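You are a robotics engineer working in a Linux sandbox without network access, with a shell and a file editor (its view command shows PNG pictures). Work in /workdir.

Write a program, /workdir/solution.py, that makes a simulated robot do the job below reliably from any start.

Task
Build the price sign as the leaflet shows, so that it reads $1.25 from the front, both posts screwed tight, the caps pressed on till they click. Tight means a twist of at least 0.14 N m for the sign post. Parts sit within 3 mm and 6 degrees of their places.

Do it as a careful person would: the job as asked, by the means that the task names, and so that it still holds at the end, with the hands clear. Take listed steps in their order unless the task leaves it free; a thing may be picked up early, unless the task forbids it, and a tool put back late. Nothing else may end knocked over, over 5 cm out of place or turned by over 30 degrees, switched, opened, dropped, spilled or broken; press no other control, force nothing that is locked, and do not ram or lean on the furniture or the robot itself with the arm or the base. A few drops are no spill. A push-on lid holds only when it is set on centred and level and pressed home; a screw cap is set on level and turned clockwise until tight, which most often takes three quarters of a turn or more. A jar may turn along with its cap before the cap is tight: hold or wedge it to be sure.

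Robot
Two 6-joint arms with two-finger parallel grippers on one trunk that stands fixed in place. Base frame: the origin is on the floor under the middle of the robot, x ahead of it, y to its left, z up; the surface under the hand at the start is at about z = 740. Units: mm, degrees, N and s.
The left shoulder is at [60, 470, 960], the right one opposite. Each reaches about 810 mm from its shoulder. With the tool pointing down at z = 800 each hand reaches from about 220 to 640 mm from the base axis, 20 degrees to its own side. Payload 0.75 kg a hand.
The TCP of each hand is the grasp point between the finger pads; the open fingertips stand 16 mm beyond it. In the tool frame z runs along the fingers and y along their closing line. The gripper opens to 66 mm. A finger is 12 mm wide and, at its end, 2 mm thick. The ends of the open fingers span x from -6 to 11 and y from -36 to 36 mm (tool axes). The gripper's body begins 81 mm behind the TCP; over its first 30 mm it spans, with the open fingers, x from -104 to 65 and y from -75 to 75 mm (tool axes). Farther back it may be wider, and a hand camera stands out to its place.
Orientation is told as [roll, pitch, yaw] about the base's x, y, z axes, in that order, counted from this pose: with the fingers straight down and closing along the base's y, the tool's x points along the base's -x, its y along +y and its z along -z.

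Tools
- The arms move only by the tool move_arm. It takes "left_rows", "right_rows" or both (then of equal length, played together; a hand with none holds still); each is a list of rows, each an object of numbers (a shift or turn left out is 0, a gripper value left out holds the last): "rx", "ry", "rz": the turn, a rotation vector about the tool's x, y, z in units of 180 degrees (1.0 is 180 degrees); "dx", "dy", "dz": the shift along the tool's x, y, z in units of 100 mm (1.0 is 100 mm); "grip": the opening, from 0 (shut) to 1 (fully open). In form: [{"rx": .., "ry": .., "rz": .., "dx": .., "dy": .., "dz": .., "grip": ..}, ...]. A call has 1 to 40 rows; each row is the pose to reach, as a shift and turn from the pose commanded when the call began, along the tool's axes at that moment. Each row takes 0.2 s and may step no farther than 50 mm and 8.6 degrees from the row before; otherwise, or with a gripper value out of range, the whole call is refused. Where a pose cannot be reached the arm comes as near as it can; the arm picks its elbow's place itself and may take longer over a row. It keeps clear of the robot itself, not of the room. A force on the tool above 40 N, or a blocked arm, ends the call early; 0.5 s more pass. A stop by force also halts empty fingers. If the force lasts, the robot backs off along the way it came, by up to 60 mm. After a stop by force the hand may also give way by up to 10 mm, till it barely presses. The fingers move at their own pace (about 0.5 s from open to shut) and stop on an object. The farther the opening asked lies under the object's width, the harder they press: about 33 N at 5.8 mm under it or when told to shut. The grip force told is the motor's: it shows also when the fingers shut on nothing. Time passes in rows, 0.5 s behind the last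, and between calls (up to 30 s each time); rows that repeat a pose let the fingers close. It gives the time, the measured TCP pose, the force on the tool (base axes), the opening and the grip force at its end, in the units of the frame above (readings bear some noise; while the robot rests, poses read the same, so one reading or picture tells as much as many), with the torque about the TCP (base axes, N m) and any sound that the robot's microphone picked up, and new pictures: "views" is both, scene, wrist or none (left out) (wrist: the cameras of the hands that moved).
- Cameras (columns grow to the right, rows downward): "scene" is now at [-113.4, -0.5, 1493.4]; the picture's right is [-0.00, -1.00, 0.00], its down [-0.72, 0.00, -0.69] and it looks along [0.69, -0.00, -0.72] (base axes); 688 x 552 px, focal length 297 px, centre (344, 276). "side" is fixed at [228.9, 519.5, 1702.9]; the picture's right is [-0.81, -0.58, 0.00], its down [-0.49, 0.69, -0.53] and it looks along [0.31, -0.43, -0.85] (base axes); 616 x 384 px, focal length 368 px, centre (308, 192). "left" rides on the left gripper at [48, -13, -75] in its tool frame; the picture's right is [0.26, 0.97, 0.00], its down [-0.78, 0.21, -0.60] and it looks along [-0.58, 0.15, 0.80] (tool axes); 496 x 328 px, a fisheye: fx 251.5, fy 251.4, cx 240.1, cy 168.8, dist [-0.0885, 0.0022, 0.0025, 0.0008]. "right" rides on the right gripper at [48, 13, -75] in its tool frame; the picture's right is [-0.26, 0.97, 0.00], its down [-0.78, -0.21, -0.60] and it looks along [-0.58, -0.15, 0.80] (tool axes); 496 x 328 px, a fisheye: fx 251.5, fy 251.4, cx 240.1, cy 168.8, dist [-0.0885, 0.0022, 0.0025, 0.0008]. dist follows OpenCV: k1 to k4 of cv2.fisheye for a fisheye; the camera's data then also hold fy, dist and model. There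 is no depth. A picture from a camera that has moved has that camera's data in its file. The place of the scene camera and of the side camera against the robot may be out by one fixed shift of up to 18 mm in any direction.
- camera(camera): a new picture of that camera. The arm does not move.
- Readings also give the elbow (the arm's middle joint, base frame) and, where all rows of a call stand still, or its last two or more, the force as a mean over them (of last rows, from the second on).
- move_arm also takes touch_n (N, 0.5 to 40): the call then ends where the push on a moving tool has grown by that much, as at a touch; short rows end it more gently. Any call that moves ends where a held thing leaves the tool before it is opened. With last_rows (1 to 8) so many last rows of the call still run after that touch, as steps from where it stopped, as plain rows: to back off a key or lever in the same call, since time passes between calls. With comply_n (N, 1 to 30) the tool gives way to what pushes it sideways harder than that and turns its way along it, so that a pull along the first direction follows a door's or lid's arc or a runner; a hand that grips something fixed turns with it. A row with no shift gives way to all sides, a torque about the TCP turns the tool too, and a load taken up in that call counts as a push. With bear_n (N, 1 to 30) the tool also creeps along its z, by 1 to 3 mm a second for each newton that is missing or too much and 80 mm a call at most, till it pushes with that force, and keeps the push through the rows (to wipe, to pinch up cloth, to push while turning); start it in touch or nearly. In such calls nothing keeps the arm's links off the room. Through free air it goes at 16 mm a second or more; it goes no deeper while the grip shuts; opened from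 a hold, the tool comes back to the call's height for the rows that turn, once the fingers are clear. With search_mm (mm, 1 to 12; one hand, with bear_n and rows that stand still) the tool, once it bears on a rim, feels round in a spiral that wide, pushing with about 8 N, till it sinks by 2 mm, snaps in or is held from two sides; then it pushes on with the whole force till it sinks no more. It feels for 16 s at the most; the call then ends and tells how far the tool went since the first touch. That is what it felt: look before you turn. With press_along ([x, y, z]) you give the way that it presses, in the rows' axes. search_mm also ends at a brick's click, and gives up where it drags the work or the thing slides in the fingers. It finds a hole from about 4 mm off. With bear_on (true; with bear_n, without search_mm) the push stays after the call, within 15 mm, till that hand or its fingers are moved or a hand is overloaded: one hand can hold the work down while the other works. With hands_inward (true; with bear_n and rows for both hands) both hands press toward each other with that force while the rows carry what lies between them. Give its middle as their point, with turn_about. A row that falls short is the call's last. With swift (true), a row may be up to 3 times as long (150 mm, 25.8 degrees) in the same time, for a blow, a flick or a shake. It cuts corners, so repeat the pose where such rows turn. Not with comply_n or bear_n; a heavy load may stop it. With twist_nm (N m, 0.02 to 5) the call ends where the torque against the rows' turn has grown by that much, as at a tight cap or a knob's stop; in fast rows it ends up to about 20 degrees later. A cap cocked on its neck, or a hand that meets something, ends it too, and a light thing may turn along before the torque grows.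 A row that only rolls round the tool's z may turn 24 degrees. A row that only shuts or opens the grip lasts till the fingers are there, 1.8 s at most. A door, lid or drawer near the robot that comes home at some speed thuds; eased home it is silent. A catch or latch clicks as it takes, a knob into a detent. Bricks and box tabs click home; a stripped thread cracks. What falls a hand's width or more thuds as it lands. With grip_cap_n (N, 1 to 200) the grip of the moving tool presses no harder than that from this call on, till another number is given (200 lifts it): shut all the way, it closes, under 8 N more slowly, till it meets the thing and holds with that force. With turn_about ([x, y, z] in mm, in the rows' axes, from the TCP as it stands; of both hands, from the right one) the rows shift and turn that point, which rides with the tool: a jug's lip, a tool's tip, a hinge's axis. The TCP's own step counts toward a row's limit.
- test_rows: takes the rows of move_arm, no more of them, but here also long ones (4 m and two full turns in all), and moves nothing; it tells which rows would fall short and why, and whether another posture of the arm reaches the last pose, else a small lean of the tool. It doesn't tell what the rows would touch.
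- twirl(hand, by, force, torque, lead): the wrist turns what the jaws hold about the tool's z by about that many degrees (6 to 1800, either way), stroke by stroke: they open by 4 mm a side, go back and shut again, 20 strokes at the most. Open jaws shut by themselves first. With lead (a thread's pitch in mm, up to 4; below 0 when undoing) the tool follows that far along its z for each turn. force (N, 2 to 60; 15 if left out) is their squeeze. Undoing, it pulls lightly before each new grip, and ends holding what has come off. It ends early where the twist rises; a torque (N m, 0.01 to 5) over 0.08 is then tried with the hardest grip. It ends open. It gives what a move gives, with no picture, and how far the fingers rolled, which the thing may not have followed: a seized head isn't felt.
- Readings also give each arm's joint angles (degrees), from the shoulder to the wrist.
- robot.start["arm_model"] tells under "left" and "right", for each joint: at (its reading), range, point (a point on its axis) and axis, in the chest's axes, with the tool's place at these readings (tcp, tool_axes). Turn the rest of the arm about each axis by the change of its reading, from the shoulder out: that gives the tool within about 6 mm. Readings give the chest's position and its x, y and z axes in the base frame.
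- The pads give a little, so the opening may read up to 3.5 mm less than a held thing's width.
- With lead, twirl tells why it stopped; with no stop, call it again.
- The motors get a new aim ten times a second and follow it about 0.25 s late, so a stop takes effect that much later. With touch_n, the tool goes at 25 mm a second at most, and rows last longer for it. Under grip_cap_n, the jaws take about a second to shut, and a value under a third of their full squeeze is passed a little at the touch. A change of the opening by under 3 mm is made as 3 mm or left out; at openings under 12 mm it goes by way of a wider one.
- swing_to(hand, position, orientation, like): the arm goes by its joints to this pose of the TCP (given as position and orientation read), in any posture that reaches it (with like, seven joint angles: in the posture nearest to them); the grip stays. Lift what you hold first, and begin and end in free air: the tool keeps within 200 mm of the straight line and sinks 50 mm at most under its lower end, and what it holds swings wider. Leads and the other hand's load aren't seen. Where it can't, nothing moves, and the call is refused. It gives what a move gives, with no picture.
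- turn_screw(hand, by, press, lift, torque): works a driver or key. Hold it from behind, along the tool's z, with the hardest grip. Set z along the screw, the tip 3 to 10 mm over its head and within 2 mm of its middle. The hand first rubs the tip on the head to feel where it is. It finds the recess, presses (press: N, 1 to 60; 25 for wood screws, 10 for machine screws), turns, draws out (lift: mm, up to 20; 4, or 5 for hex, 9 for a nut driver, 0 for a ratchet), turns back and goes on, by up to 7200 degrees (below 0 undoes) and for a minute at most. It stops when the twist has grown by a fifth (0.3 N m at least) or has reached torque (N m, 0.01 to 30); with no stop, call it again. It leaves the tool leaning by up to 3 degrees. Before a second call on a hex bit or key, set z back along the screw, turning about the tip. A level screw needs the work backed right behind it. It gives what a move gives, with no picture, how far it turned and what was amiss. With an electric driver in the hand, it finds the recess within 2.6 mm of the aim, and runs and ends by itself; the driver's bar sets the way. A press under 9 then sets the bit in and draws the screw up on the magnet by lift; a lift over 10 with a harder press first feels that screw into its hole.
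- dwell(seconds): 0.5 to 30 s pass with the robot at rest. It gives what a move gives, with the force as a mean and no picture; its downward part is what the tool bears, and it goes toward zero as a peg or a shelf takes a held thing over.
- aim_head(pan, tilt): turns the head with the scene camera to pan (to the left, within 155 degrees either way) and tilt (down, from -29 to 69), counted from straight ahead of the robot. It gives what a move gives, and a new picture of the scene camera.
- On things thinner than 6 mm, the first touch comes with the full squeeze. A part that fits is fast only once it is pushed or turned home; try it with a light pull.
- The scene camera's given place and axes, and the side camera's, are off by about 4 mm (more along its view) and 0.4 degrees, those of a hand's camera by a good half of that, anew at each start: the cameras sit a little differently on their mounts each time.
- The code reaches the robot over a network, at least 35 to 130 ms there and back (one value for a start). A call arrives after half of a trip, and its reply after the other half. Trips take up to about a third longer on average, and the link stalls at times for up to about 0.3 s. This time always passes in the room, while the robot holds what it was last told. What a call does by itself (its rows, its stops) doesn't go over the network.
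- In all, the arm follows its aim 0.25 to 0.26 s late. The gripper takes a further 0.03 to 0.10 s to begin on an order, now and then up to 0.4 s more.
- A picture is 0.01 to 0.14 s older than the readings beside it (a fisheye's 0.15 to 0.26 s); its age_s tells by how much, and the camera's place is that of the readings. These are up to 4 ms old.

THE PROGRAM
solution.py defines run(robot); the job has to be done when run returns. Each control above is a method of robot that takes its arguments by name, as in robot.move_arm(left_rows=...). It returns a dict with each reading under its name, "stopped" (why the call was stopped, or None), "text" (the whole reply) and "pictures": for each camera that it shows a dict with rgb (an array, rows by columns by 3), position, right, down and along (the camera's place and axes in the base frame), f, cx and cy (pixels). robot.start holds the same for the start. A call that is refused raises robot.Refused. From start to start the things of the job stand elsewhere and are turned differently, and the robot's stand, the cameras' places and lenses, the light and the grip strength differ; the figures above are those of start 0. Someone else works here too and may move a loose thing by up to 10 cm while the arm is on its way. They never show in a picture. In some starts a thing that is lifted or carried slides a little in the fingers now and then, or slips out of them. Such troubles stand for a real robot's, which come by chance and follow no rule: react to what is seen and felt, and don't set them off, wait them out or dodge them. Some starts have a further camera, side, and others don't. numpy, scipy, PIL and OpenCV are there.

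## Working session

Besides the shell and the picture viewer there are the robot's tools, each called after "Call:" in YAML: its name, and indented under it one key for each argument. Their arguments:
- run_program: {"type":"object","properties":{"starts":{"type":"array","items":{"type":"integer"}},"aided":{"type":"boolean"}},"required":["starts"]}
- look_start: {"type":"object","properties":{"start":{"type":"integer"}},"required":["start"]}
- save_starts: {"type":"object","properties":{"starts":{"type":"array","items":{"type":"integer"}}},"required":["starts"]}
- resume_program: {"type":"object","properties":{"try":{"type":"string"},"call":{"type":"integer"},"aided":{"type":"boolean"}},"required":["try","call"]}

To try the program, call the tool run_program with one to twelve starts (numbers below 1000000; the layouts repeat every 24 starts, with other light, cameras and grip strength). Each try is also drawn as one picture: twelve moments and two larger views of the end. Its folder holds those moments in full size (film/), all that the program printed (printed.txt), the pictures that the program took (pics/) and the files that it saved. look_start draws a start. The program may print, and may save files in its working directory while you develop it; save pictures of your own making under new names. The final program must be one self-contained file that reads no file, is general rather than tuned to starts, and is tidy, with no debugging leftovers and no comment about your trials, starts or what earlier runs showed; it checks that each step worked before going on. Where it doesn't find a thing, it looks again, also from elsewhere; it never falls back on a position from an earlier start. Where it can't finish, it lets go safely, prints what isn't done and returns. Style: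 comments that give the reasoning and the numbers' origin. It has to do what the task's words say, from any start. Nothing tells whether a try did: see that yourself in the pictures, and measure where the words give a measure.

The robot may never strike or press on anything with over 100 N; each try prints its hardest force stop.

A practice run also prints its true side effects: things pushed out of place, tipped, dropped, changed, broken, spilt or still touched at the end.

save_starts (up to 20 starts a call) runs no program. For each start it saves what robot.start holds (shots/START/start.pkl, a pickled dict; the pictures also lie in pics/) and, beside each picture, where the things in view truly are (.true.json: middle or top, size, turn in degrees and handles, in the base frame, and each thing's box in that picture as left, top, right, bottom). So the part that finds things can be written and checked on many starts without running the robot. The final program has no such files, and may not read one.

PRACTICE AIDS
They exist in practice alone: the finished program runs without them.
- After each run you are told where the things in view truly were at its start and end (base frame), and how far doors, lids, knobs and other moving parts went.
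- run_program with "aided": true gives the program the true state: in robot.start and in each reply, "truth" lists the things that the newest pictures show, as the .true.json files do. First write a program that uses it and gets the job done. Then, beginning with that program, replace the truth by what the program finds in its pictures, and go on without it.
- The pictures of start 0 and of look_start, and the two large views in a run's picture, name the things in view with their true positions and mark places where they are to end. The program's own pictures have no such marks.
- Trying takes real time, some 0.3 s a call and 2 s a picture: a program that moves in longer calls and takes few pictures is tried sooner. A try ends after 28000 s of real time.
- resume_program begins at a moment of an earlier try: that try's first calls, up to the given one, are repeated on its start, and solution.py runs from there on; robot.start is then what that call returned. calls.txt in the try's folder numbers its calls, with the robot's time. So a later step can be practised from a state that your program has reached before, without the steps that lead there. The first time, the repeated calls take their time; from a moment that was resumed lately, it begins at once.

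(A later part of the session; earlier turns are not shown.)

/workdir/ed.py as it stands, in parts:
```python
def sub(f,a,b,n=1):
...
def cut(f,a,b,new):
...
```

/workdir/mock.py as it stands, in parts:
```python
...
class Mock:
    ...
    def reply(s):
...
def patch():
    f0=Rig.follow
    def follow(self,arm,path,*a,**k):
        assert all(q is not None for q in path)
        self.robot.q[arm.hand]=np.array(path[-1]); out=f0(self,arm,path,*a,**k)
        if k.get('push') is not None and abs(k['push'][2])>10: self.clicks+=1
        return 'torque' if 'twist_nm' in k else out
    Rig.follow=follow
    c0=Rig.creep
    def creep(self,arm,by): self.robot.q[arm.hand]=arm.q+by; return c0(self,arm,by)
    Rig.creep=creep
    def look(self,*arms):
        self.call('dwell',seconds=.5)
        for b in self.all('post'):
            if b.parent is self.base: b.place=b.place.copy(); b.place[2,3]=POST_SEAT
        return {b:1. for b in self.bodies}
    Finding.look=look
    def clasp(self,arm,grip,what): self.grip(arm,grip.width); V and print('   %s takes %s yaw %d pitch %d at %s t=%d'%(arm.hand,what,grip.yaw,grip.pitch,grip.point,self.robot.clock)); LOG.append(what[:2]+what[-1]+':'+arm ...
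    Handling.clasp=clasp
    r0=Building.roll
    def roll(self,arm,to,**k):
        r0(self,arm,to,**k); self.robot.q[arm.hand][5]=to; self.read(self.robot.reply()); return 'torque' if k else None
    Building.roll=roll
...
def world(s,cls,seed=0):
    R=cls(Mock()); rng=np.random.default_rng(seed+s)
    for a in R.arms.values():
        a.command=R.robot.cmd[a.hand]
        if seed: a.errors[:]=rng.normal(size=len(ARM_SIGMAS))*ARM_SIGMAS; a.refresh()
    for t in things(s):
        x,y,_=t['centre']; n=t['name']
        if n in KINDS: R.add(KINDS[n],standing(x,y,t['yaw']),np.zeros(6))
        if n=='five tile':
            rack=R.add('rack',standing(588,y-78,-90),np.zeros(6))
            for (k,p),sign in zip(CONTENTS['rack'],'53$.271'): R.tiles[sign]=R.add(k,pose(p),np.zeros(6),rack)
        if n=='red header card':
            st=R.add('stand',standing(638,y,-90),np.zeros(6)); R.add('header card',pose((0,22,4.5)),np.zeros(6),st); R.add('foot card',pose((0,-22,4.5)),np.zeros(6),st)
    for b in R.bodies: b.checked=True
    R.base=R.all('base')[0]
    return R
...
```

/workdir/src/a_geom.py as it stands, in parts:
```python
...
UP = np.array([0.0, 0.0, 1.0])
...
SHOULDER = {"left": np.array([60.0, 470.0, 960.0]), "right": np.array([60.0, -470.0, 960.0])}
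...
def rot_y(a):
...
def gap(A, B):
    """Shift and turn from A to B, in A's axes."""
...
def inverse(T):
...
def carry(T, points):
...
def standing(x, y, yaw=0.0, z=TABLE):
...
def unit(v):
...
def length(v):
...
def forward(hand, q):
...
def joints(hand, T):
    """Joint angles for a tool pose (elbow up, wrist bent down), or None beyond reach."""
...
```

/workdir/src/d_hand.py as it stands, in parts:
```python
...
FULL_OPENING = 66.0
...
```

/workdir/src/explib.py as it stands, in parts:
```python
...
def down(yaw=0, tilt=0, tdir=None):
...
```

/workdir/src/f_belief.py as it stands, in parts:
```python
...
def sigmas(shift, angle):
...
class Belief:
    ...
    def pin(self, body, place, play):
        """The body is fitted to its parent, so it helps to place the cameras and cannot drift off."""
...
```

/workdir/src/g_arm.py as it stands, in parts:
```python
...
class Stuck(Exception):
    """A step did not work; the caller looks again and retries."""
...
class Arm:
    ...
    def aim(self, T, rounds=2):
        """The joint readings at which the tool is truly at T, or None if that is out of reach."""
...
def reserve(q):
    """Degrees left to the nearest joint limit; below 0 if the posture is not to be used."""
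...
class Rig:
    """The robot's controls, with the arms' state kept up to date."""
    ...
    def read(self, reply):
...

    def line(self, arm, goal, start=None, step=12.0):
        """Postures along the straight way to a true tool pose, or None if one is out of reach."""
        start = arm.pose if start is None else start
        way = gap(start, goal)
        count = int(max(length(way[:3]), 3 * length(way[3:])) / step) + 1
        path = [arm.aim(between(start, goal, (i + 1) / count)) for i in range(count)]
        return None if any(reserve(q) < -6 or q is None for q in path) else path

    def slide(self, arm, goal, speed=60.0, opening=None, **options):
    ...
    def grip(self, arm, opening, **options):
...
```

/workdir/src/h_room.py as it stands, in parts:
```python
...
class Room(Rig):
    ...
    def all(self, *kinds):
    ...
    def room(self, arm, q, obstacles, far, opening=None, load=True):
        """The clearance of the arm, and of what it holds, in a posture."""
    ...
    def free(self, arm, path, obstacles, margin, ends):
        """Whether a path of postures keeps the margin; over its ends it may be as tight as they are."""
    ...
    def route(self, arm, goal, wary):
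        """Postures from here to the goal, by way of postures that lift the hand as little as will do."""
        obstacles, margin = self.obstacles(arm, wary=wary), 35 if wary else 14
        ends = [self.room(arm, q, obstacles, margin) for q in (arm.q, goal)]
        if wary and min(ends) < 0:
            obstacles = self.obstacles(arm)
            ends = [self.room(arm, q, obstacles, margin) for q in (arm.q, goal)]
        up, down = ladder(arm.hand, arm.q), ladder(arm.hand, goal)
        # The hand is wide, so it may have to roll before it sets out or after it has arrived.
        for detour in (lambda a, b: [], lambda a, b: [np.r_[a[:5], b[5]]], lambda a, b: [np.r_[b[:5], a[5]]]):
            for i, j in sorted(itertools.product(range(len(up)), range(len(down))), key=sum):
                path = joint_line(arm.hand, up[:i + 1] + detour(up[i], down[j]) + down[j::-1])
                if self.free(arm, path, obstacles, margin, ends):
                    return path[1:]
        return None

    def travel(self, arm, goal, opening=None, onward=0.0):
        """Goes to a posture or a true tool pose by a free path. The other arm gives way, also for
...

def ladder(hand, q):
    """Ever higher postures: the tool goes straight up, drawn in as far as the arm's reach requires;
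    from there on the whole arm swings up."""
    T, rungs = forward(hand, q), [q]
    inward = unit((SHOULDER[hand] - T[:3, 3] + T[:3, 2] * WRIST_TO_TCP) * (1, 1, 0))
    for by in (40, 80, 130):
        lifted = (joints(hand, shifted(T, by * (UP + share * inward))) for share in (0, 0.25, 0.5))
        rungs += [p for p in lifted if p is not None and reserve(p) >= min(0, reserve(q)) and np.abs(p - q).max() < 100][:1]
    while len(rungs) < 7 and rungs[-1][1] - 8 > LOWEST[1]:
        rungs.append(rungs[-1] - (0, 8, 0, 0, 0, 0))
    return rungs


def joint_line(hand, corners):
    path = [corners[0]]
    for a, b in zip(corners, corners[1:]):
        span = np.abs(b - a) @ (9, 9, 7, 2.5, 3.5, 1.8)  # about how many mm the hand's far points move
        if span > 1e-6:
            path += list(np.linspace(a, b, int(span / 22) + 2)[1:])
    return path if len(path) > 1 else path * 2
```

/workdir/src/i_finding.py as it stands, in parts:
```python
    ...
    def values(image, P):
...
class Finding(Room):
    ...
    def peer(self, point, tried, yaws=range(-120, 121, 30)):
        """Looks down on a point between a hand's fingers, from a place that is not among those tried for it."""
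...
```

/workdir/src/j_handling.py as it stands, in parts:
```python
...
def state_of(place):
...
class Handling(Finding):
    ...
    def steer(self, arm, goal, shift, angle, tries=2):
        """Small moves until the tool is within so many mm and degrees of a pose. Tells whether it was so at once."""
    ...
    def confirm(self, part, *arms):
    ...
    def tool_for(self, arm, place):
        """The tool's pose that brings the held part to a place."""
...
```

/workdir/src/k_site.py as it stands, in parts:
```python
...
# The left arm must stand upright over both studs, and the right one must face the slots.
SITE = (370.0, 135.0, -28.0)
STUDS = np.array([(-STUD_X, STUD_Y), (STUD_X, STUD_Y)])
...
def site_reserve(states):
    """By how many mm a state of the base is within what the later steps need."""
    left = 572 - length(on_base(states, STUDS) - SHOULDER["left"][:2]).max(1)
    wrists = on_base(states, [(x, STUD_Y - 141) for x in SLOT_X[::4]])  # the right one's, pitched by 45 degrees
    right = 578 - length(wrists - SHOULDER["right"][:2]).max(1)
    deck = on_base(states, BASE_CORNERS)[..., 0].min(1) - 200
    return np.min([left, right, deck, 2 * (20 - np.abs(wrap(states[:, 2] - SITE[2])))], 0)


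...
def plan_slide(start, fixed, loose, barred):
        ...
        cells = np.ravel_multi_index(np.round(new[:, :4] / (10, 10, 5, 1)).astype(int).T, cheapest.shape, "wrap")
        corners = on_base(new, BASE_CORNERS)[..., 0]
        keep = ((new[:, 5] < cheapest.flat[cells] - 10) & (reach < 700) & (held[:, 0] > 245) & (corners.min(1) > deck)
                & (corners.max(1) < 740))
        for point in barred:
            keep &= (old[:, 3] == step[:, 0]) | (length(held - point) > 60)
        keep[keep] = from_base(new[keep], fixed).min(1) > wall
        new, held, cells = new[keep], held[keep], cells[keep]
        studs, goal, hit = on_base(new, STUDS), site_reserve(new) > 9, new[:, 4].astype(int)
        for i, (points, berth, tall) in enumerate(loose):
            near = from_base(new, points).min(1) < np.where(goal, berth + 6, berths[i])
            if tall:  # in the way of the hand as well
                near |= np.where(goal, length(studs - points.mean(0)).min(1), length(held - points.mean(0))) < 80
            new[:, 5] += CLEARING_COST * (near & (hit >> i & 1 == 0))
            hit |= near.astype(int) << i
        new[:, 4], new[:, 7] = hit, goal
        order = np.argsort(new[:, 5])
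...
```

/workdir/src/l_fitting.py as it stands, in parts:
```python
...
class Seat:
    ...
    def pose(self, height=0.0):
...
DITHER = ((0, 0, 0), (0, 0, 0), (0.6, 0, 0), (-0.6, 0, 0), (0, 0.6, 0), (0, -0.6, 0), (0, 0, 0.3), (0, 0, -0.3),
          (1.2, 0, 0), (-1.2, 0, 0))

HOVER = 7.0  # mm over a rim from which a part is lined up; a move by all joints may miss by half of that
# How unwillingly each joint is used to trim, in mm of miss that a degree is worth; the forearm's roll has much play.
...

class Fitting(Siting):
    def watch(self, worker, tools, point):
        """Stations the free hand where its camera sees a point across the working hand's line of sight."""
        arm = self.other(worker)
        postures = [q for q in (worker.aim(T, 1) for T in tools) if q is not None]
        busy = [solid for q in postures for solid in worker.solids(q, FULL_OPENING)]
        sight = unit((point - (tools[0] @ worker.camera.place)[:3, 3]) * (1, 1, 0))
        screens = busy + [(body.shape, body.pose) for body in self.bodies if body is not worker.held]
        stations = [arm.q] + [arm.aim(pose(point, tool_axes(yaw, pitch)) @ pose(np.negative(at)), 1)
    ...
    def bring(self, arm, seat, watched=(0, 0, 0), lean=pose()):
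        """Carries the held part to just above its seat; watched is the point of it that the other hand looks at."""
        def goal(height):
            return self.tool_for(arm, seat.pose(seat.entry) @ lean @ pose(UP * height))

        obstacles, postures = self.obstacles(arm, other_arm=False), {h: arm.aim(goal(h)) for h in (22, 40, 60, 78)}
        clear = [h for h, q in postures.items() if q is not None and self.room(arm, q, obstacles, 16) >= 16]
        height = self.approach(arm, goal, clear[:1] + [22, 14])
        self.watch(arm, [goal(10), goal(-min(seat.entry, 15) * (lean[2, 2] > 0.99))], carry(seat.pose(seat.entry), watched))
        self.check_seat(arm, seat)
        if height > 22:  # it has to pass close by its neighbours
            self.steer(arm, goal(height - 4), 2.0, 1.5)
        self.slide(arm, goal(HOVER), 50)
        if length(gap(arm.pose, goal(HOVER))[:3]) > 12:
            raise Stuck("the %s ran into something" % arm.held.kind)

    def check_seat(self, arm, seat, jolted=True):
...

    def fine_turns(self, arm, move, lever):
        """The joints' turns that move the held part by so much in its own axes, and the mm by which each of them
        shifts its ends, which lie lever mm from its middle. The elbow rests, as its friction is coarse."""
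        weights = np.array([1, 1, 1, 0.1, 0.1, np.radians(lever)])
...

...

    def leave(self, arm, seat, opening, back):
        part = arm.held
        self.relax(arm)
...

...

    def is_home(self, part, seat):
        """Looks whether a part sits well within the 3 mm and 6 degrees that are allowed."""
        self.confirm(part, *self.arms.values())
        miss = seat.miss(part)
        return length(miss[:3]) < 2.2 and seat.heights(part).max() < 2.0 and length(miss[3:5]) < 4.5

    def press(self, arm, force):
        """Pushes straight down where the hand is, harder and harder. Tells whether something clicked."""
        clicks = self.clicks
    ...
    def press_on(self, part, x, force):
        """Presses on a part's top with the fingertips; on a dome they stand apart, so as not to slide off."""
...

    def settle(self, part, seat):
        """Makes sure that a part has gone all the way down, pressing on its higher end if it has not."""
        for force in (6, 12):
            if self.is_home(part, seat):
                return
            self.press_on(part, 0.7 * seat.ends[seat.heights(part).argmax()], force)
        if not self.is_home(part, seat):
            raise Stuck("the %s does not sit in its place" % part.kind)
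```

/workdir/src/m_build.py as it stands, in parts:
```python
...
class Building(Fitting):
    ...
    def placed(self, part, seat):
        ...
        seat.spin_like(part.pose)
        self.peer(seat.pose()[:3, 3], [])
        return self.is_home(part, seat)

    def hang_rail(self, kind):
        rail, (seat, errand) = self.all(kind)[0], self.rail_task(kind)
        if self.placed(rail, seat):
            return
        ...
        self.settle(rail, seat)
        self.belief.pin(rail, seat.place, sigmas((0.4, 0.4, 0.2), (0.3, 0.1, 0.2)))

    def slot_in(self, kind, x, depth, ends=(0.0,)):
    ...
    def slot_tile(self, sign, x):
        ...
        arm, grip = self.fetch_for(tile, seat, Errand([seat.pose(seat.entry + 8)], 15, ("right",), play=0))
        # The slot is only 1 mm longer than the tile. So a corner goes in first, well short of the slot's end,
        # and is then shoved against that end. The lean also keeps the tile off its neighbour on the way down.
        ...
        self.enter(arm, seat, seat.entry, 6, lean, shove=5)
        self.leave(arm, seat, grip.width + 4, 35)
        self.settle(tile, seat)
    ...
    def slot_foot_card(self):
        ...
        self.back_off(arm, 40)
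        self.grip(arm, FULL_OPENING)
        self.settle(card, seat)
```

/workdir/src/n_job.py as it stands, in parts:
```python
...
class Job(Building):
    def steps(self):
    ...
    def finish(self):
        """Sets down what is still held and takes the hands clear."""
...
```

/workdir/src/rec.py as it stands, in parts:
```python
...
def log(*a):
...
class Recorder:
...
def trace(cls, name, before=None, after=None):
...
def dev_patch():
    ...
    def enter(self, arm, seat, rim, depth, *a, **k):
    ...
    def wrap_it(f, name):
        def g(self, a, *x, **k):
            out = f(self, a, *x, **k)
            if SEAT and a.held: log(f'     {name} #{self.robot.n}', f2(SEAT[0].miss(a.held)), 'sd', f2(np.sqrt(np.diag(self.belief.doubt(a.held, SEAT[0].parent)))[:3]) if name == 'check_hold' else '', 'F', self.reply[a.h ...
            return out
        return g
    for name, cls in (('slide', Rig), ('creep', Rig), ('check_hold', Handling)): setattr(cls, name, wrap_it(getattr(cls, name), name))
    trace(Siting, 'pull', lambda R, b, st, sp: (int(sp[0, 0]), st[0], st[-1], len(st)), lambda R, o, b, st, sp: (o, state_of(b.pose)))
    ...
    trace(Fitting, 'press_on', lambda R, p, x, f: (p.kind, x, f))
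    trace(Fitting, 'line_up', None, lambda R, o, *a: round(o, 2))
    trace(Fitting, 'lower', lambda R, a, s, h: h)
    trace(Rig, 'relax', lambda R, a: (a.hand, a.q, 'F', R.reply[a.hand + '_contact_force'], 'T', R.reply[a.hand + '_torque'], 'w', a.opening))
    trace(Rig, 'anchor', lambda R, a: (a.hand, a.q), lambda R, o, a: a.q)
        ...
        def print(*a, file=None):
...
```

View /workdir/v/a.png

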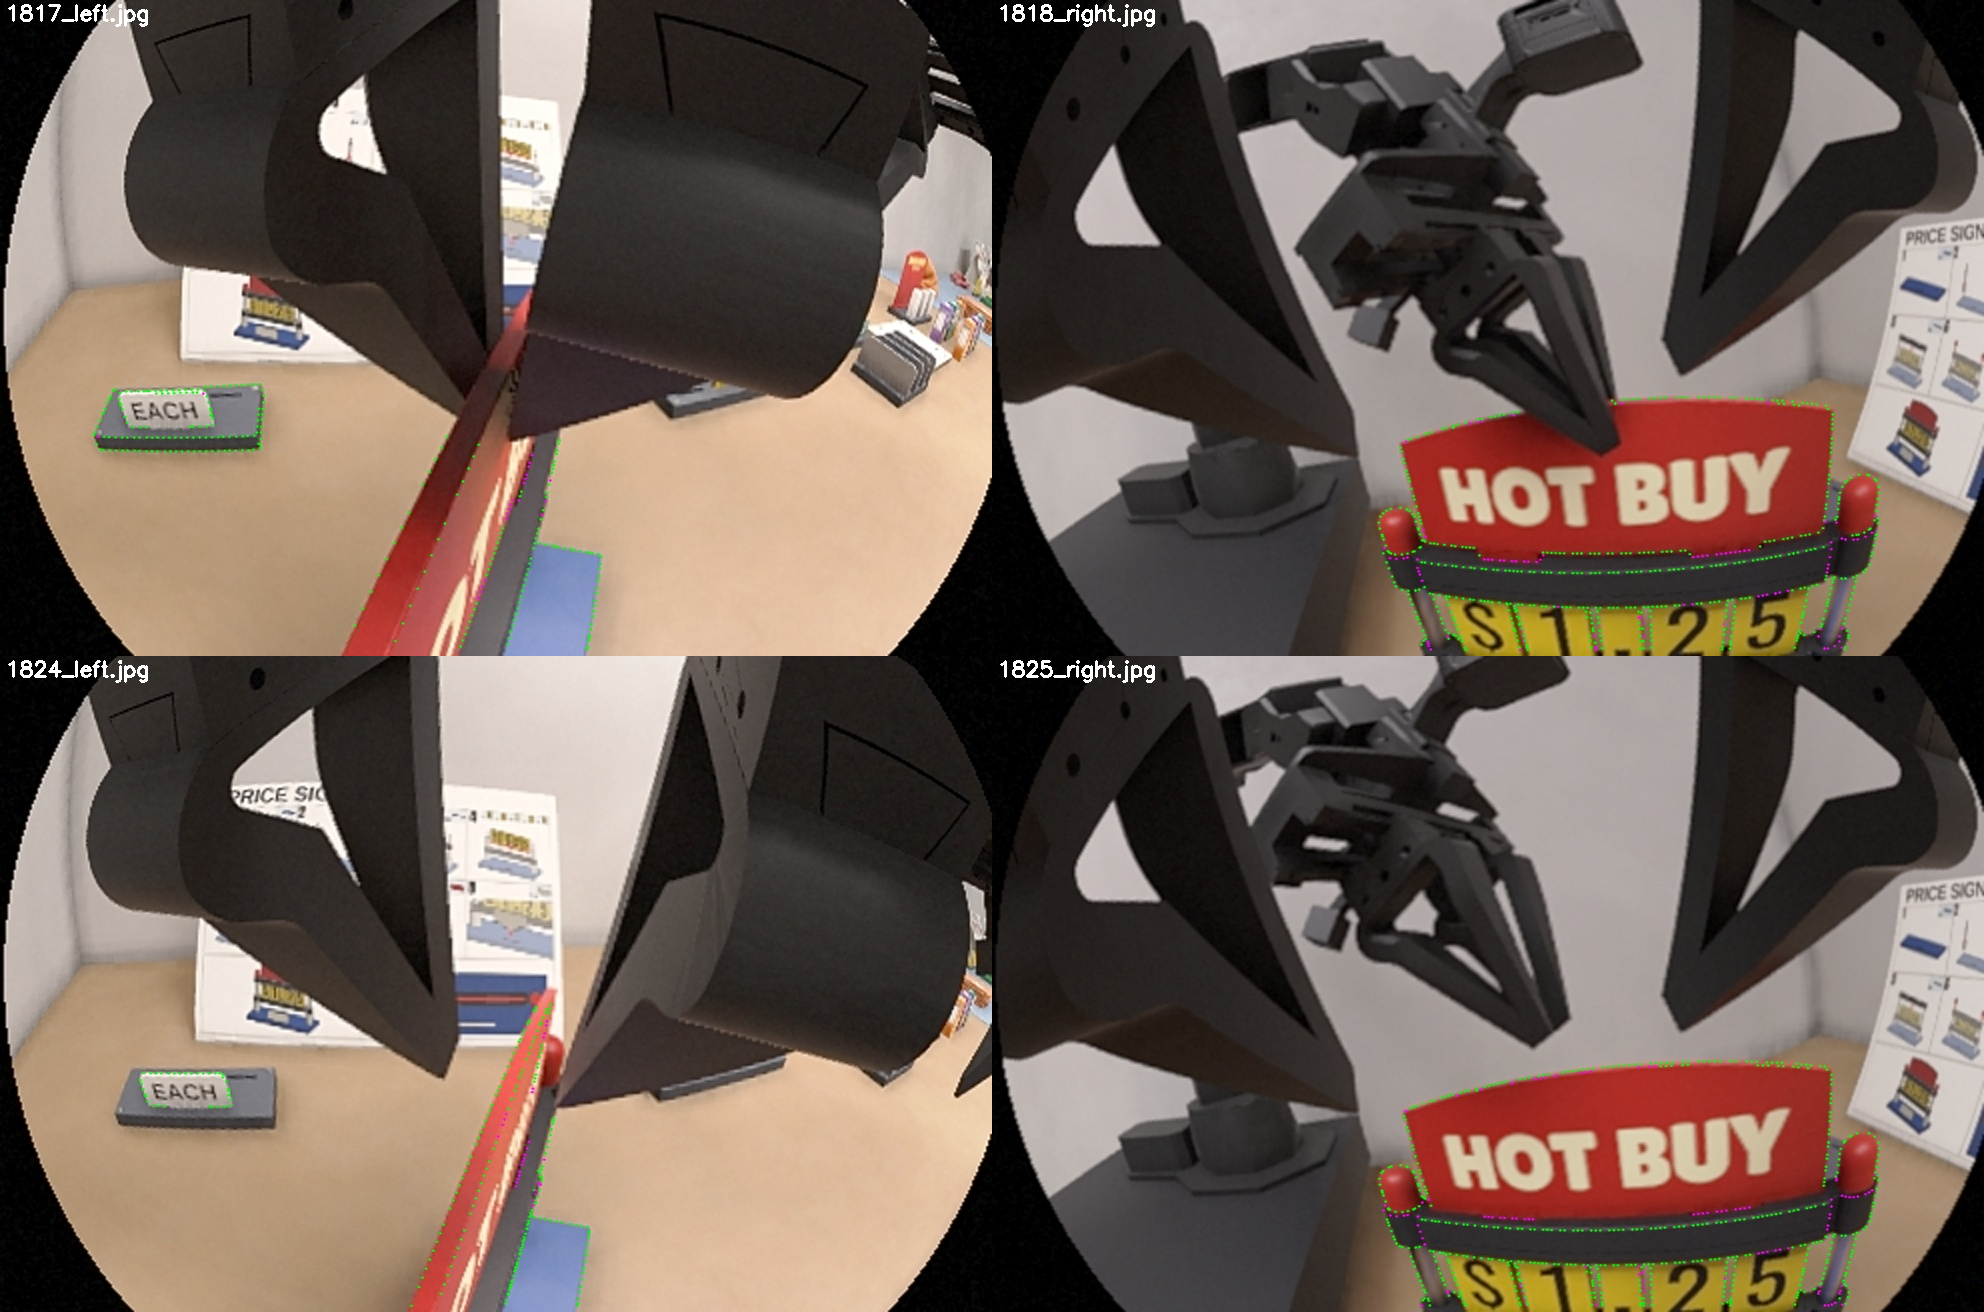

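```bash
cd /workdir && sed -n '/^class Finding/,$p' src/i_finding.py; sed -n 1,60p src/i_finding.py | cut -c1-160; cat ed.py
```

```text
class Finding(Room):
    def __init__(self, robot):
        super().__init__(robot)
        self.head, self.views = None, []

    def expect(self, kind):
        """A thing of the kit that is yet to be found."""
        body = self.add(kind, pose(), np.zeros(6))
        body.lost = True
        for part, at in CONTENTS.get(kind, ()):
            self.add(part, pose(at), sigmas((2, 1, 0.6) if kind == "stand" else (0.5, 0.4, 0.3), (1.5, 0.4, 0.5)), body)
        return body

    def overview(self):
        view = View(self.robot.camera(camera="scene")["pictures"]["scene"])
        if self.head is None:
            self.head = self.belief.add(Body("camera", view.given), sigmas(9.0, 0.4))
        return view, self.head

    def lay(self, body, place, shift, angle):
        """The body lies on the table at place, give or take so many mm and degrees."""
        self.belief.put(body, None, place, np.zeros(6))
        self.belief.loosen(body, on_table(body, shift, angle))

    def sightings(self, body, view, camera):
        stuff, points, rests = LOOKS[body.kind]
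        known = [other for other in self.bodies if not other.missing]
        small = [(other.shape, other.pose) for other in known if stuff in MISTAKEN[other.kind]]
        small += [solid for arm in self.arms.values() if arm is not camera.parent for solid in arm.solids()]
        hidden = covered(view, camera, small, FIXTURES + [(NEIGHBOUR_KIT, rack.pose) for rack in known if rack.kind == "rack"])
        if stuff == CHROME:
            grid = TABLE_GRID
            for other in known:
                at, shape = carry(inverse(other.pose), grid), other.shape
                grid = grid[np.any((at < shape.low - 9) | (at > shape.high + 9), 1)]
            return post_sightings(view, camera, hidden, grid, 8)
        view.likeness = view.likeness or likeness(view, camera)
        return colour_sightings(view, camera, view.likeness[stuff], hidden, points, rests, TABLE_GRID, 5)

    def search(self, body, view, camera):
        """Looks for a lost body all over one picture."""
        hiders, shape = self.hiders(camera, body, True), FILLED.get(body.kind)
        old, finds = (body.parent, body.place), []
        facing = body.pose[:3, 0] if self.riders(body) else None
        for score, place in self.sightings(body, view, camera):
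            self.lay(body, place, *((15.0, 6.0) if body.kind == "stand" else (5.0, 3.0)))
            match = self.belief.match(view, camera, body, hiders, shape=shape)
            # A far cap is too small for its edges to tell; chrome, which has only edges, must show them well.
            share = match.share if match else score * (body.kind == "cap")
            if share > (0.76 if body.kind == "post" else 0.5) and share + score > 1.1:
                place = place @ nudge(match.moved) if match else place
                if body.kind == "base" and facing is not None:  # what is built on it may hide its slot
                    place = place @ pose(R=rot_z(180 * (place[:3, 0] @ facing < 0)))
                else:
                    place = self.made_out(body, place, view, camera, hiders)
                finds += [] if place is None else [(share + score, place)]
        if not finds:
            self.belief.put(body, *old, sigmas(3.0, 3.0))
            body.lost = True
            return False
        place = max(finds, key=lambda find: find[0])[1]
        body.place, body.checked = place, False
        self.lay(body, standing(*place[:2, 3], yaw_of(place)), 10.0 + length(place[:3, 3] - camera.pose[:3, 3]) / 200, 2.5)
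        match = self.belief.match(view, camera, body, hiders, shape=shape)
        if match and match.share > 0.5:
            self.belief.accept(match, camera, body)
        return True

    def made_out(self, body, place, view, camera, hiders):
        """The pose of a find, a base's turned to have its slot in front; None if the find stands in another thing
        or is the other rail."""
        others = [(other.shape, other.pose) for other in self.bodies if not other.missing and not other.rides_on(body)]
        if clearance([(body.shape, place)], others, 1) < -4:
            return None
        if body.kind != "base" and not body.kind.endswith("rail"):
            return place
        contrast = slot_contrast(view, camera, body.kind, place, hiders)
        if contrast is None:
            return None
        if body.kind == "base":
            return place @ pose(R=rot_z(180 * (contrast < 0))) if abs(contrast) > 0.15 else None
        # The tile rail's slots are darker by 0.7 and more; the grooved rail is plain there to within 0.1.
        return place if (contrast > 0.35) == (body.kind == "tile rail") else None

    def review(self, views):
        """Fits all that the pictures (view, camera) show, and notes which loose things are no longer where they were.
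        Gives for each body in view the best share of its outline that was found."""
        shares, plain = {}, set()
        for view, camera in views:
            for body, match in self.study(view, camera).items():
                shares[body] = max(match.share, shares.get(body, 0.0))
                plain |= {body} if len(match.outline.pixels) > (18 if body.kind == "cap" else 45) else set()
        for body in plain:
            body.checked |= shares[body] > (0.68 if body.kind == "post" else 0.55)
            vouched = any(shares[other] > 0.6 for other in plain if other.rides_on(body))
            if body.parent is None and shares[body] < (0.25 if body.checked else 0.42) and not vouched:
                body.lost = True
        return shares

    def look(self, *arms):
        self.call("dwell", seconds=0.5)  # the pictures are a quarter of a second old
        self.views = [(self.picture(arm), arm.camera) for arm in arms]
        return self.review(self.views)

    def search_all(self, views):
        for kind in LOOKS:
            for body in self.all(kind):
                # The red card would pass for a cap.
                if body.lost and not (kind == "cap" and self.all("stand")[0].lost):
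                    any(self.search(body, *view) for view in views)

    def peer(self, point, tried, yaws=range(-120, 121, 30)):
        """Looks down on a point between a hand's fingers, from a place that is not among those tried for it."""
        options = []
        for arm, yaw, ahead in itertools.product(self.arms.values(), yaws, (140, 70, 200)):
            at = point[:2] - ahead * rot_z(yaw)[:2, 0]
            for height in (STATION_HEIGHT, STATION_HEIGHT + 60):
                q = arm.aim(pose((*at, height), tool_axes(yaw)), 1)
                new = min([length(at - old) for aim, old in tried if length(aim - point) < 60] + [160])
                if reserve(q) > 5 and new > 60:
                    cost = (np.abs(q - arm.q).max() / 90 + abs(ahead - 140) / 100 + (height - STATION_HEIGHT) / 50
                            + 3 * bool(arm.held) - new / 60)
                    options.append((cost, at, arm, q))
        for _, at, arm, q in sorted(options, key=lambda option: option[0]):
            if self.room(arm, q, self.obstacles(arm, other_arm=False), 25) >= 25:
                tried.append((point, at))
                self.travel(arm, q, None if arm.held else FULL_OPENING)
                return self.look(arm)
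        self.views = []
        return {}

    def find(self, patience):
        """Looks from ever more places until all loose things are found and have been seen from close by."""
        tried, swept, misses, overviewed = [], [], collections.Counter(), False
        for _ in range(patience):
            self.search_all(self.views)
            doubtful = [body for body in self.bodies if body.parent is None and (body.lost or not body.checked)]
            if not doubtful:
                return
            # Posts first, since the arms keep clear only of those that they know.
            body = min(doubtful, key=lambda body: (body.lost, body.kind != "post"))
            if not body.lost:
                share = self.peer(body.pose[:3, 3], tried).get(body, 0.0)
                misses[body] += 1
                if not body.checked and misses[body] % 3 == 0:
                    body.checked, body.lost = share > 0.5, share <= 0.5
            elif not overviewed:
                for arm in self.arms.values():
                    self.withdraw(arm)
                self.views, overviewed = [self.overview()], True
            else:
                # Where it was seen last, then ever farther from there.
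                last = body.pose[:3, 3] * (1, 1, 0) + TABLE * UP
                points = SWEEP + [last] * int(last[0] > 0)
                swept.append(min(points, key=lambda point: length(point - last) * (last[0] > 0)
                                 + 250 * sum(length(point - old) < 1 for old in swept)))
                self.peer(swept[-1], tried)

    def read_tiles(self, rack):
        """The tile for each character of the price."""
        tiles, tried, read = self.all("tile"), [], {}
        for x in (0, -50, 50, 0, -50, 50):
            facing = int(yaw_of(rack.pose)) + 90
            shares = self.peer(carry(rack.pose, (x, 30, 0)), tried, (facing, facing - 20, facing + 20))
            for (view, camera), tile in itertools.product(self.views, tiles):
                scores = read_tile(view, camera, tile, self.hiders(camera, tile)) if shares.get(tile, 0) > 0.6 else {}
                sign = max(scores, key=scores.get, default=None)
                # The right character matches by about 0.9, the most similar wrong one by 0.75.
                if sign and scores[sign] > read.get(sign, (0.82, None))[0]:
                    read[sign] = scores[sign], tile
            if len({tile for _, tile in read.values()}) == len(STROKES):
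                return {".": self.all("point tile")[0], **{sign: tile for sign, (_, tile) in read.items()}}
        raise Stuck("the tiles cannot be read")


# ---------------------------------------------------------------------------
# Finding things: colours say where a thing may be, its edges whether it is there.
# ---------------------------------------------------------------------------

# The table between the robot's deck, the leaflets, the neighbouring kit and the wall.
TABLE_GRID = np.array(list(itertools.product(np.arange(205, 745, 4.0), np.arange(-480, 700, 4.0), [TABLE])))


def likeness(view, camera):
    """For each stuff a picture that tells from 0 to 1 how much a pixel looks like it.
    Colours count against the table's, which takes out the light's strength and cast."""
    pixels = view.project(carry(inverse(camera.pose), TABLE_GRID[::23]))
    u, v = np.round(pixels[view.sees(pixels)]).astype(int).T
    smooth = cv2.GaussianBlur(view.rgb, (0, 0), 0.8) + 8
    table = smooth[v, u][smooth[v, u, 0] > 1.1 * smooth[v, u, 2]]  # wood is the only large thing redder than blue
    r, g, b = np.log(smooth / (np.median(table, 0) if len(table) else 128)).transpose(2, 0, 1)
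    blue, red, yellow = ramp(b - r, 0.65, 0.95), ramp(r - g, 0.25, 0.55), ramp(g - b, 0.3, 0.6)
    grey = np.maximum(ramp(b - r, 0.1, 0.25) * ramp(-r, 0.1, 0.3), ramp(-g, 0.55, 0.85))
    return {BLUE: blue, RED: red, YELLOW: yellow, WHITE: ramp(b, 0.2, 0.4) * (1 - blue), DARK: grey * (1 - blue) * (1 - red)}


def covered(view, camera, small, large):
    """The pixels on which these solids are seen, with a margin."""
    mask, back = np.zeros((view.height, view.width), np.uint8), inverse(camera.pose)
    for shape, place in small:
        points = carry(back @ place, shape.skin)
        points = points[unit(points)[:, 2] > 0.3]
        if len(points):
            cv2.fillConvexPoly(mask, cv2.convexHull(np.round(view.project(points)).astype(np.int32)), 1)
    rows, columns = np.mgrid[0:view.height:4, 0:view.width:4]
    far = view.rays(np.c_[columns.ravel(), rows.ravel()] + 1.5) * 2000
    for shape, place in large:
        there = inverse(back @ place)
        hidden = shape.hides(there[:3, 3], carry(there, far), 0).reshape(rows.shape)
        mask |= np.kron(hidden, np.ones((4, 4), np.uint8))[:view.height, :view.width]
    return (cv2.dilate(mask, np.ones((5, 5), np.uint8)) > 0) | ~view.usable


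UNSEEN = 0.3  # what a hidden point counts, between the 0 of a wrong look and the 1 of the right one


def peaks(scores, places, most):
    """The best few (score, place) that lie apart."""
    found = []
    while len(found) < most and scores.max(initial=0) > 0.42:
        found.append((scores.max(), places[scores.argmax()]))
        scores = np.where(length(places - found[-1][1]) < 25, 0, scores)
    return found


def colour_sightings(view, camera, like, hidden, points, rests, grid, most):
    """The few (score, pose) at which a thing's points fall best on its colour. rests are the ways in which
    it may lie at the origin, grid the places to try."""
    back = inverse(camera.pose)
    image = cv2.GaussianBlur(np.where(hidden, UNSEEN, like).astype(np.float32), (0, 0), 0.8)
    wide = cv2.dilate(image, np.ones((7, 7), np.uint8))

    def values(image, P):
        P = carry(back, P)
        return np.where(P[..., 2] > 20, view.sample(image, view.project(P)), UNSEEN).mean(1)
def sub(f,a,b,n=1):
    f='/workdir/src/'+f if not f.startswith('/') else f
    s=open(f).read(); assert s.count(a)==n,(f,a[:80],s.count(a)); open(f,'w').write(s.replace(a,b))
def cut(f,a,b,new):
    "replaces from the start of a up to (not including) b"
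    f='/workdir/src/'+f; s=open(f).read(); assert s.count(a)==1,(f,a,s.count(a)); i=s.index(a); j=s.index(b,i+1) if b else len(s); open(f,'w').write(s[:i]+new+s[j:])
```

```bash
cd /workdir && cat > /tmp/e1.py <<'E'
from ed import sub, cut
cut('g_arm.py', '    def creep(self', '    def line(self', '')
cut('l_fitting.py', "HOVER = 7.0", "class Fitting", '''HOVER = 7.0  # mm over a rim from which a part is lined up; a move may miss by half of that
NUDGES = 3


''')
cut('l_fitting.py', "        obstacles, postures = self.obstacles(arm, other_arm=False), {h:", "        self.watch(arm, [goal(10)", '''        def room(height):
            q = arm.aim(goal(height))
            return -99.0 if q is None or reserve(q) < -3 else self.room(arm, q, obstacles, 16) - height / 50

        # A long move may end 10 mm off, so it ends where the part has most room: for a tile, over its neighbour.
        obstacles = self.obstacles(arm, other_arm=False)
        height = max((14, 22, 40, 60, 78), key=room)
        self.travel(arm, goal(height), onward=height)
''')
cut('l_fitting.py', "    def fine_turns(self", "    def leave(self", '''    def enter(self, arm, seat, rim, depth, lean=pose()):
        """Lowers the held part past the rim that is so high above its place, to so many mm below that.
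        The arm is so soft that a miss presses with a few newtons only."""
        part = arm.held
        for aside in DITHER:
            def mouth():
                return seat.pose(rim) @ standing(*aside, z=0)

            def goal(height, shift=(0, 0, 0)):
                return self.tool_for(arm, mouth() @ standing(*shift, z=height) @ lean)

            for looks in range(3):
                self.check_seat(arm, seat, jolted=looks == 0)
                if self.steer(arm, goal(HOVER), 3.0, 1.0, 1):
                    break
            self.slide(arm, goal(HOVER / 2), 30)
            self.slide(arm, goal(-depth), 20, free=False)
            for nudges in range(NUDGES + 1):
                self.check_seat(arm, seat)
                if seat.heights(part).max() < rim - depth / 2:
                    return
                miss = gap(mouth(), part.pose @ inverse(lean))
                if nudges == NUDGES or length(miss[:3]) > 5:
                    break
                # Moves scatter by about a millimetre. But slid over the rim, on past the mouth, the part drops in
                # as it passes; a newton aside overcomes the rubbing of a newton or two downward.
                way = -unit(miss[:2])
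                beyond = (*(way - miss[:2] / 2), -1.5 * miss[5])
                path = [arm.aim(goal(height, beyond)) for height in (miss[2] - 2, -depth)]
                if any(q is None for q in path):
                    break
                self.follow(arm, path, 12, push=mouth()[:3, :2] @ way - UP, free=False)
            self.slide(arm, goal(HOVER), 40, free=False)
        raise Stuck("the %s does not go in" % part.kind)

''')
cut('l_fitting.py', "    def is_home(self", "    def press(self", '''    def is_home(self, part, seat):
        """Looks whether a part is all the way down in its seat, whose walls then keep it within the 3 mm and
        6 degrees that are allowed."""
        self.confirm(part, *self.arms.values())
        miss, heights = seat.miss(part), seat.heights(part)
        return length(miss[:2]) < 5 and -5 < heights.min() and heights.max() < 2.0 and length(miss[3:5]) < 8

''')
sub('l_fitting.py', '''        self.grip(arm, FULL_OPENING)
        return clicked
''', '''        self.grip(arm, FULL_OPENING)
        self.watch(arm, [arm.pose], carry(part.pose, (x, 0, top / 2)))
        return clicked
''')
cut('l_fitting.py', "    def settle(self", None, '''    def settle(self, part, seat):
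        """Makes sure that a part has gone all the way down, pressing on its higher end if it has not."""
        forces = [6, 12]
        while not self.is_home(part, seat):
            if not forces:
                raise Stuck("the %s does not sit in its place" % part.kind)
            self.press_on(part, 0.7 * seat.ends[seat.heights(part).argmax()], forces.pop(0))
        self.fix_in(part, seat)

    def fix_in(self, part, seat):
        tilts = (0.3, 0.1, 0.2) if part.kind.endswith("rail") else (1.5, 0.5, 0.5)  # flat things can lean in their slots
        self.belief.pin(part, seat.place, sigmas((0.4, 0.4, 0.2), tilts))


''')
sub('m_build.py', '''        self.belief.pin(rail, seat.place, sigmas((0.4, 0.4, 0.2), (0.3, 0.1, 0.2)))
''', '')
sub('m_build.py', '''        self.peer(seat.pose()[:3, 3], [])
        return self.is_home(part, seat)
''', '''        self.peer(seat.pose()[:3, 3], [])
        home = self.is_home(part, seat)
        if home:
            self.fix_in(part, seat)
        return home
''')
cut('m_build.py', "        # The slot is only 1 mm longer", "        self.leave(arm, seat, grip.width + 4", '''        # The slot is only 1 mm longer than the tile, so a corner goes in first, a little short of the slot's end.
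        # The lean also keeps the tile off its neighbour on the way down.
        lean = pose((-0.3, -0.3, 0), rot_y(4))
        self.bring(arm, seat, lean=lean)
        self.enter(arm, seat, seat.entry, 7, lean)
''')
sub('k_site.py', "SITE = (370.0, 135.0, -28.0)", "SITE = (355.0, 118.0, -28.0)")
sub('k_site.py', "left = 572 - ", "left = 578 - ")
sub('k_site.py', '''    right = 578 - length(wrists - SHOULDER["right"][:2]).max(1)
''', '''    right = 548 - length(wrists - SHOULDER["right"][:2]).max(1)  # the screwing draws the base up to 18 mm away
''')
sub('k_site.py', "site_reserve(new) > 9", "site_reserve(new) > 8")
sub('rec.py', "('creep', Rig), ", "")
sub('rec.py', "(('slide', Rig), ", "(('follow', Rig), ")
sub('rec.py', "    trace(Fitting, 'line_up', None, lambda R, o, *a: round(o, 2))\n    trace(Fitting, 'lower', lambda R, a, s, h: h)\n", "")
sub('rec.py', "log(f'     {name} #{self.robot.n}'", "log(f'     {\"nudge\" if k.get(\"push\") is not None else \"slide\" if name == \"follow\" else name} #{self.robot.n}'")
sub('/workdir/mock.py', '''    c0=Rig.creep
    def creep(self,arm,by): self.robot.q[arm.hand]=arm.q+by; return c0(self,arm,by)
    Rig.creep=creep
''', '')
E
python /tmp/e1.py && cat mockall.sh && sed -n '/^def unit/,/^def /p' src/a_geom.py && python mock.py 8
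```

```text
(python mock.py $1 0 1 2 3 4 5 6 7 8 9 10 11 > /tmp/a.txt 2>&1 & python mock.py $1 12 13 14 15 16 17 18 19 20 21 22 23 > /tmp/b.txt 2>&1; wait; cat /tmp/a.txt /tmp/b.txt | sed -E 's/(pot:l0 )+/P /; s/(tie:r[0-9]+ |poe:r[0-9]+ )+/T /; s/pot:l45 //g' | cut -c1-250 > /tmp/c.txt; grep -c -v STUCK /tmp/c.txt; grep -E "STUCK|Error" /tmp/c.txt)
def unit(v):
    v = np.asarray(v, float)
    return v / np.maximum(np.linalg.norm(v, axis=-1, keepdims=True), 1e-12)


def length(v):
8 cpu 58 t=964 std:l0 std:l20 std:l0 std:l0 std:l0 std:l0 pot:l0 pot:l0 pot:l0 pot:l0 pot:l0 pot:l0 pot:l0 pot:l0 pot:l0 pot:l0 pot:l0 pot:l0 pot:l0 pot:l0 pot:l0 pot:l0 pot:l0 pot:l0 pot:l45 pot:l45 til:r0 til:l15 grl:r15 tie:r38 tie:r32 poe:r32 tie:r38 tie:r38 grl:l15 cap:l0 cap:l0 hed:l30/-2 fod:l0/0 
```

```bash
cd /workdir && timeout 575 bash mockall.sh; cat /tmp/a.txt /tmp/b.txt | sed -E 's/(pot:l0 )+/P /; s/pot:l45 //g' | cut -c1-220
```

```text
0 cpu 67 t=887 til:l0 std:l0 std:l0 P pot:l52 til:l15 grl:r0 tie:r32 tie:r32 poe:r32 tie:r44 tie:r44 grl:l15 cap:l0 cap:l0 hed:l-15/2 fod:l0/0 
1 cpu 62 t=884 P std:l35 std:l20 std:l0 pot:l0 pot:l0 pot:l0 pot:l0 pot:l0 pot:l0 pot:l0 pot:l0 pot:l0 pot:l0 pot:l0 pot:l0 pot:l0 pot:l0 pot:l0 pot:l0 pot:l0 pot:l0 til:r0 til:l0 grl:r0 tie:r38 tie:r32 poe:r32 tie:r38 t
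2 cpu 71 t=923 std:r20 std:l20 std:l20 P pot:l52 til:r0 til:l15 grl:r0 tie:r32 tie:r32 poe:r32 tie:r38 tie:r38 grl:l15 cap:l0 cap:l0 hed:l30/-2 fod:l0/0 
3 cpu 69 t=872 std:r20 std:l0 std:l0 P til:l15 grl:r0 tie:r32 tie:r32 poe:r32 tie:r38 tie:r38 grl:l15 cap:l0 cap:l0 hed:l30/-2 fod:l0/0 
4 cpu 46 t=831 til:l0 std:l0 std:l0 P til:l0 grl:r0 tie:r38 tie:r32 poe:r32 tie:r38 tie:r38 grl:l15 cap:l0 cap:l0 hed:l30/-2 fod:l0/0 
5 cpu 49 t=898 std:l0 std:l0 std:l0 P til:r0 til:l0 grl:r0 tie:r32 tie:r32 poe:r32 tie:r38 tie:r38 grl:l15 cap:l0 cap:l0 hed:l30/-2 fod:l0/0 
6 cpu 52 t=820 std:l0 std:l0 P til:l0 grl:l0 tie:r38 tie:r38 poe:r38 tie:r44 tie:r38 grl:l15 cap:l0 cap:l0 hed:l15/-2 fod:l0/0 
7 cpu 60 t=885 std:l0 std:l0 P pot:l52 til:r0 til:l15 grl:r0 tie:r32 tie:r32 poe:r32 tie:r38 tie:r38 grl:l15 cap:l0 cap:l0 hed:l30/-2 fod:l0/0 
8 cpu 61 t=964 std:l0 std:l20 std:l0 std:l0 std:l0 std:l0 P til:r0 til:l15 grl:r15 tie:r38 tie:r32 poe:r32 tie:r38 tie:r38 grl:l15 cap:l0 cap:l0 hed:l30/-2 fod:l0/0 
12 cpu 60 t=923 std:r20 std:l48 std:l35 std:l0 std:l20 P til:r0 til:l0 grl:r0 tie:r38 tie:r32 poe:r32 tie:r38 tie:r38 grl:l15 cap:l0 cap:l0 hed:l30/-2 fod:l0/0 
13 cpu 55 t=897 std:l0 std:l20 std:l0 P pot:l52 til:r0 til:l15 grl:r0 tie:r32 tie:r32 poe:r32 tie:r38 tie:r38 grl:l15 cap:l0 cap:l15 hed:l30/-2 fod:l0/0 
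while clearing the hands: the left arm could not withdraw
14 cpu 75 t=838 std:l35 std:l35 P til:l15 grl:r0 tie:r32 tie:r32 poe:r32 tie:r44 tie:r44 grl:l15 cap:l0 cap:l0 hed:l-15/2 fod:l0/0 
15 cpu 79 t=905 std:l48 std:l20 std:l0 P til:r0 til:l15 grl:r15 tie:r32 tie:r32 poe:r32 tie:r38 tie:r38 grl:l15 cap:l0 cap:l0 hed:l30/-2 fod:l0/0 
16 cpu 68 t=960 til:r15 std:l48 std:l20 std:l20 std:l0 P til:r0 til:l15 grl:r0 tie:r32 tie:r32 poe:r32 tie:r38 tie:r38 grl:l15 cap:l0 cap:l0 hed:l30/-2 fod:l0/0 
17 cpu 58 t=857 std:l0 std:l0 P til:r0 til:l0 grl:r0 tie:r38 tie:r32 poe:r32 tie:r38 tie:r32 grl:l15 cap:l0 cap:l0 hed:l30/-2 fod:l0/0 
while clearing the hands: the left arm could not withdraw
18 cpu 127 t=1070 std:l35 std:l35 std:l35 std:l20 std:l0 std:l0 std:l35 std:l0 P std:l35 std:l0 pot:l0 pot:l0 pot:l0 pot:l0 pot:l0 pot:l0 pot:l0 pot:l0 pot:l0 pot:l0 pot:l0 pot:l0 pot:l0 pot:l0 pot:l0 pot:l0 pot:l0 pot:l
```

```bash
cd /workdir && cat > t71.py <<'E'
from mock import *
patch()
R=world(14,Job)
for name,step in list(R.steps())[1:]: step()
a=R.left
print(state_of(R.base.pose), a.q, R.right.q, gap(R.base.pose,a.pose), gap(R.base.pose,R.right.pose))
ob=R.obstacles(a)
for q in ladder('left',a.q): print(q.round(), R.room(a,q,ob,40), R.room(a,q,R.obstacles(a,other_arm=False),40))
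E
python t71.py
```

```text
[354.82  90.7  -12.92] [  63.18   56.56   44.64  -16.48   98.98 -129.41] [  29.63   51.31   74.88   66.59   74.18 -122.98] [  -3.    -52.69   97.73 -154.     -0.      0.  ] [  96.2  -135.96   90.12 -125.47   54.67   75.39]
[  63.   57.   45.  -16.   99. -129.] 11.110339456220398 11.110339456220398
[  63.   54.   41.  -17.  105. -131.] 10.057416037202675 10.057416037202675
[  63.   54.   34.  -18.  111. -133.] 19.00741603720265 19.00741603720265
[  63.   42.   47.  -17.  110. -133.] 4.650951799099638 4.650951799099638
[  63.   34.   47.  -17.  110. -133.] 40 40
[  63.   26.   47.  -17.  110. -133.] 40 40
[  63.   18.   47.  -17.  110. -133.] 40 40
```

```bash
cd /workdir && cat > /tmp/e2.py <<'E'
from ed import sub, cut
cut('h_room.py', "        up, down = ladder(arm.hand, arm.q), ladder(arm.hand, goal)", "        return None\n\n    def travel", '''        down = ladder(arm.hand, goal)
        # The hand is wide, so it may have to roll before it sets out or after it has arrived.
        detours = (lambda a, b: [], lambda a, b: [np.r_[a[:5], b[5]]], lambda a, b: [np.r_[b[:5], a[5]]])
        for up, detour in itertools.product(ways_out(arm.hand, arm.q), detours):
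            for i, j in sorted(itertools.product(range(len(up)), range(len(down))), key=sum):
                path = joint_line(arm.hand, up[:i + 1] + detour(up[i], down[j]) + down[j::-1])
                if self.free(arm, path, obstacles, margin, ends):
                    return path[1:]
''')
sub('h_room.py', '''def joint_line(hand, corners):''', '''def ways_out(hand, q):
    """The ladder from a posture, and for a hand that is under something the one from farther back."""
    back = joints(hand, forward(hand, q) @ pose((0, 0, -50)))
    near = reserve(back) > -3 and back is not None and np.abs(back - q).max() < 60
    return [ladder(hand, q)] + ([[q] + ladder(hand, back)] if near else [])


def joint_line(hand, corners):''')
E
python /tmp/e2.py && cat >> t71.py <<'E'
R.finish()
E
python t71.py | tail -2; python mk.py 'limit=1900,tries=4'
```

```text
[  63.   18.   47.  -17.  110. -133.] 40 40
while clearing the hands: the left arm could not withdraw
145532
```

```bash
cd /workdir && cat > t71.py <<'E'
from mock import *
patch()
R=world(14,Job)
for b in R.all('post','cap','tile rail','grooved rail'): b.place=standing(300,-900,0)
R.base.place=standing(354.8,90.7,-12.9)
for b,x in zip(R.all('post'),(-112,112)): b.parent=R.base; b.place=pose((x,7.5,16.2))
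for b,x in zip(R.all('cap'),(-112,112)): b.parent=R.base; b.place=pose((x,7.5,152.2))
for k,z in (('tile rail',56.2),('grooved rail',130.2),('header card',141.2)): b=R.all(k)[0]; b.parent=R.base; b.place=pose((0,7.5,z))
R.robot.q['left']=np.array([63.18,56.56,44.64,-16.48,98.98,-129.41]); R.robot.q['right']=np.array([29.63,51.31,74.88,66.59,74.18,-122.98]); R.read(R.robot.reply())
a=R.left; ob=R.obstacles(a)
for up in ways_out('left',a.q):
  print()
  for q in up: print(q.round(), R.room(a,q,ob,40), R.room(a,q,R.obstacles(a,other_arm=False),40))
print(joints('left',forward('left',a.q)@pose((0,0,-50))))
E
python t71.py
```

```text
[  63.   57.   45.  -16.   99. -129.] 11.102380198915686 11.102380198915686
[  63.   54.   41.  -17.  105. -131.] 10.052280220357435 10.052280220357435
[  63.   54.   34.  -18.  111. -133.] 19.002280220357385 19.002280220357385
[  63.   42.   47.  -17.  110. -133.] 4.650720794813381 4.650720794813381
[  63.   34.   47.  -17.  110. -133.] 40 40
[  63.   26.   47.  -17.  110. -133.] 40 40
[  63.   18.   47.  -17.  110. -133.] 40 40
[  64.53   63.7    21.95  -17.37  114.26 -132.77]
```

```bash
cd /workdir && cat > /tmp/e2.py <<'E'
from ed import sub, cut
cut('h_room.py', "def ways_out(", "def joint_line", "")
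sub('h_room.py', "def ladder(hand, q):", "def ladder(hand, q, lifts=(40, 80, 130)):")
sub('h_room.py', "    for by in (40, 80, 130):\n", "    for by in lifts:\n")
cut('h_room.py', "        down = ladder(arm.hand, goal)", "            for i, j in sorted(", '''        # The hand is wide, so it may have to roll before it sets out or after it has arrived.
        detours = (lambda a, b: [], lambda a, b: [np.r_[a[:5], b[5]]], lambda a, b: [np.r_[b[:5], a[5]]])
        for lifts, detour in itertools.product(((40, 80, 130), (40,)), detours):
            up, down = ladder(arm.hand, arm.q, lifts), ladder(arm.hand, goal, lifts)
''')
sub('h_room.py', "def ladder(hand, q, lifts=(40, 80, 130)):", "def ladder(hand, q, lifts):")
E
python /tmp/e2.py && sed -i '/^for up in ways_out/,$d' t71.py && echo "R.withdraw(a); print('ok', a.q)" >> t71.py && python t71.py; grep -n "ladder(" src/*.py | cut -c1-120; python mk.py 'limit=1900,tries=4'
```

```text
ok [ 11.04 -28.52 120.86  -0.    87.66  11.04]
src/h_room.py:61:            up, down = ladder(arm.hand, arm.q, lifts), ladder(arm.hand, goal, lifts)
src/h_room.py:180:def ladder(hand, q, lifts):
145229
```

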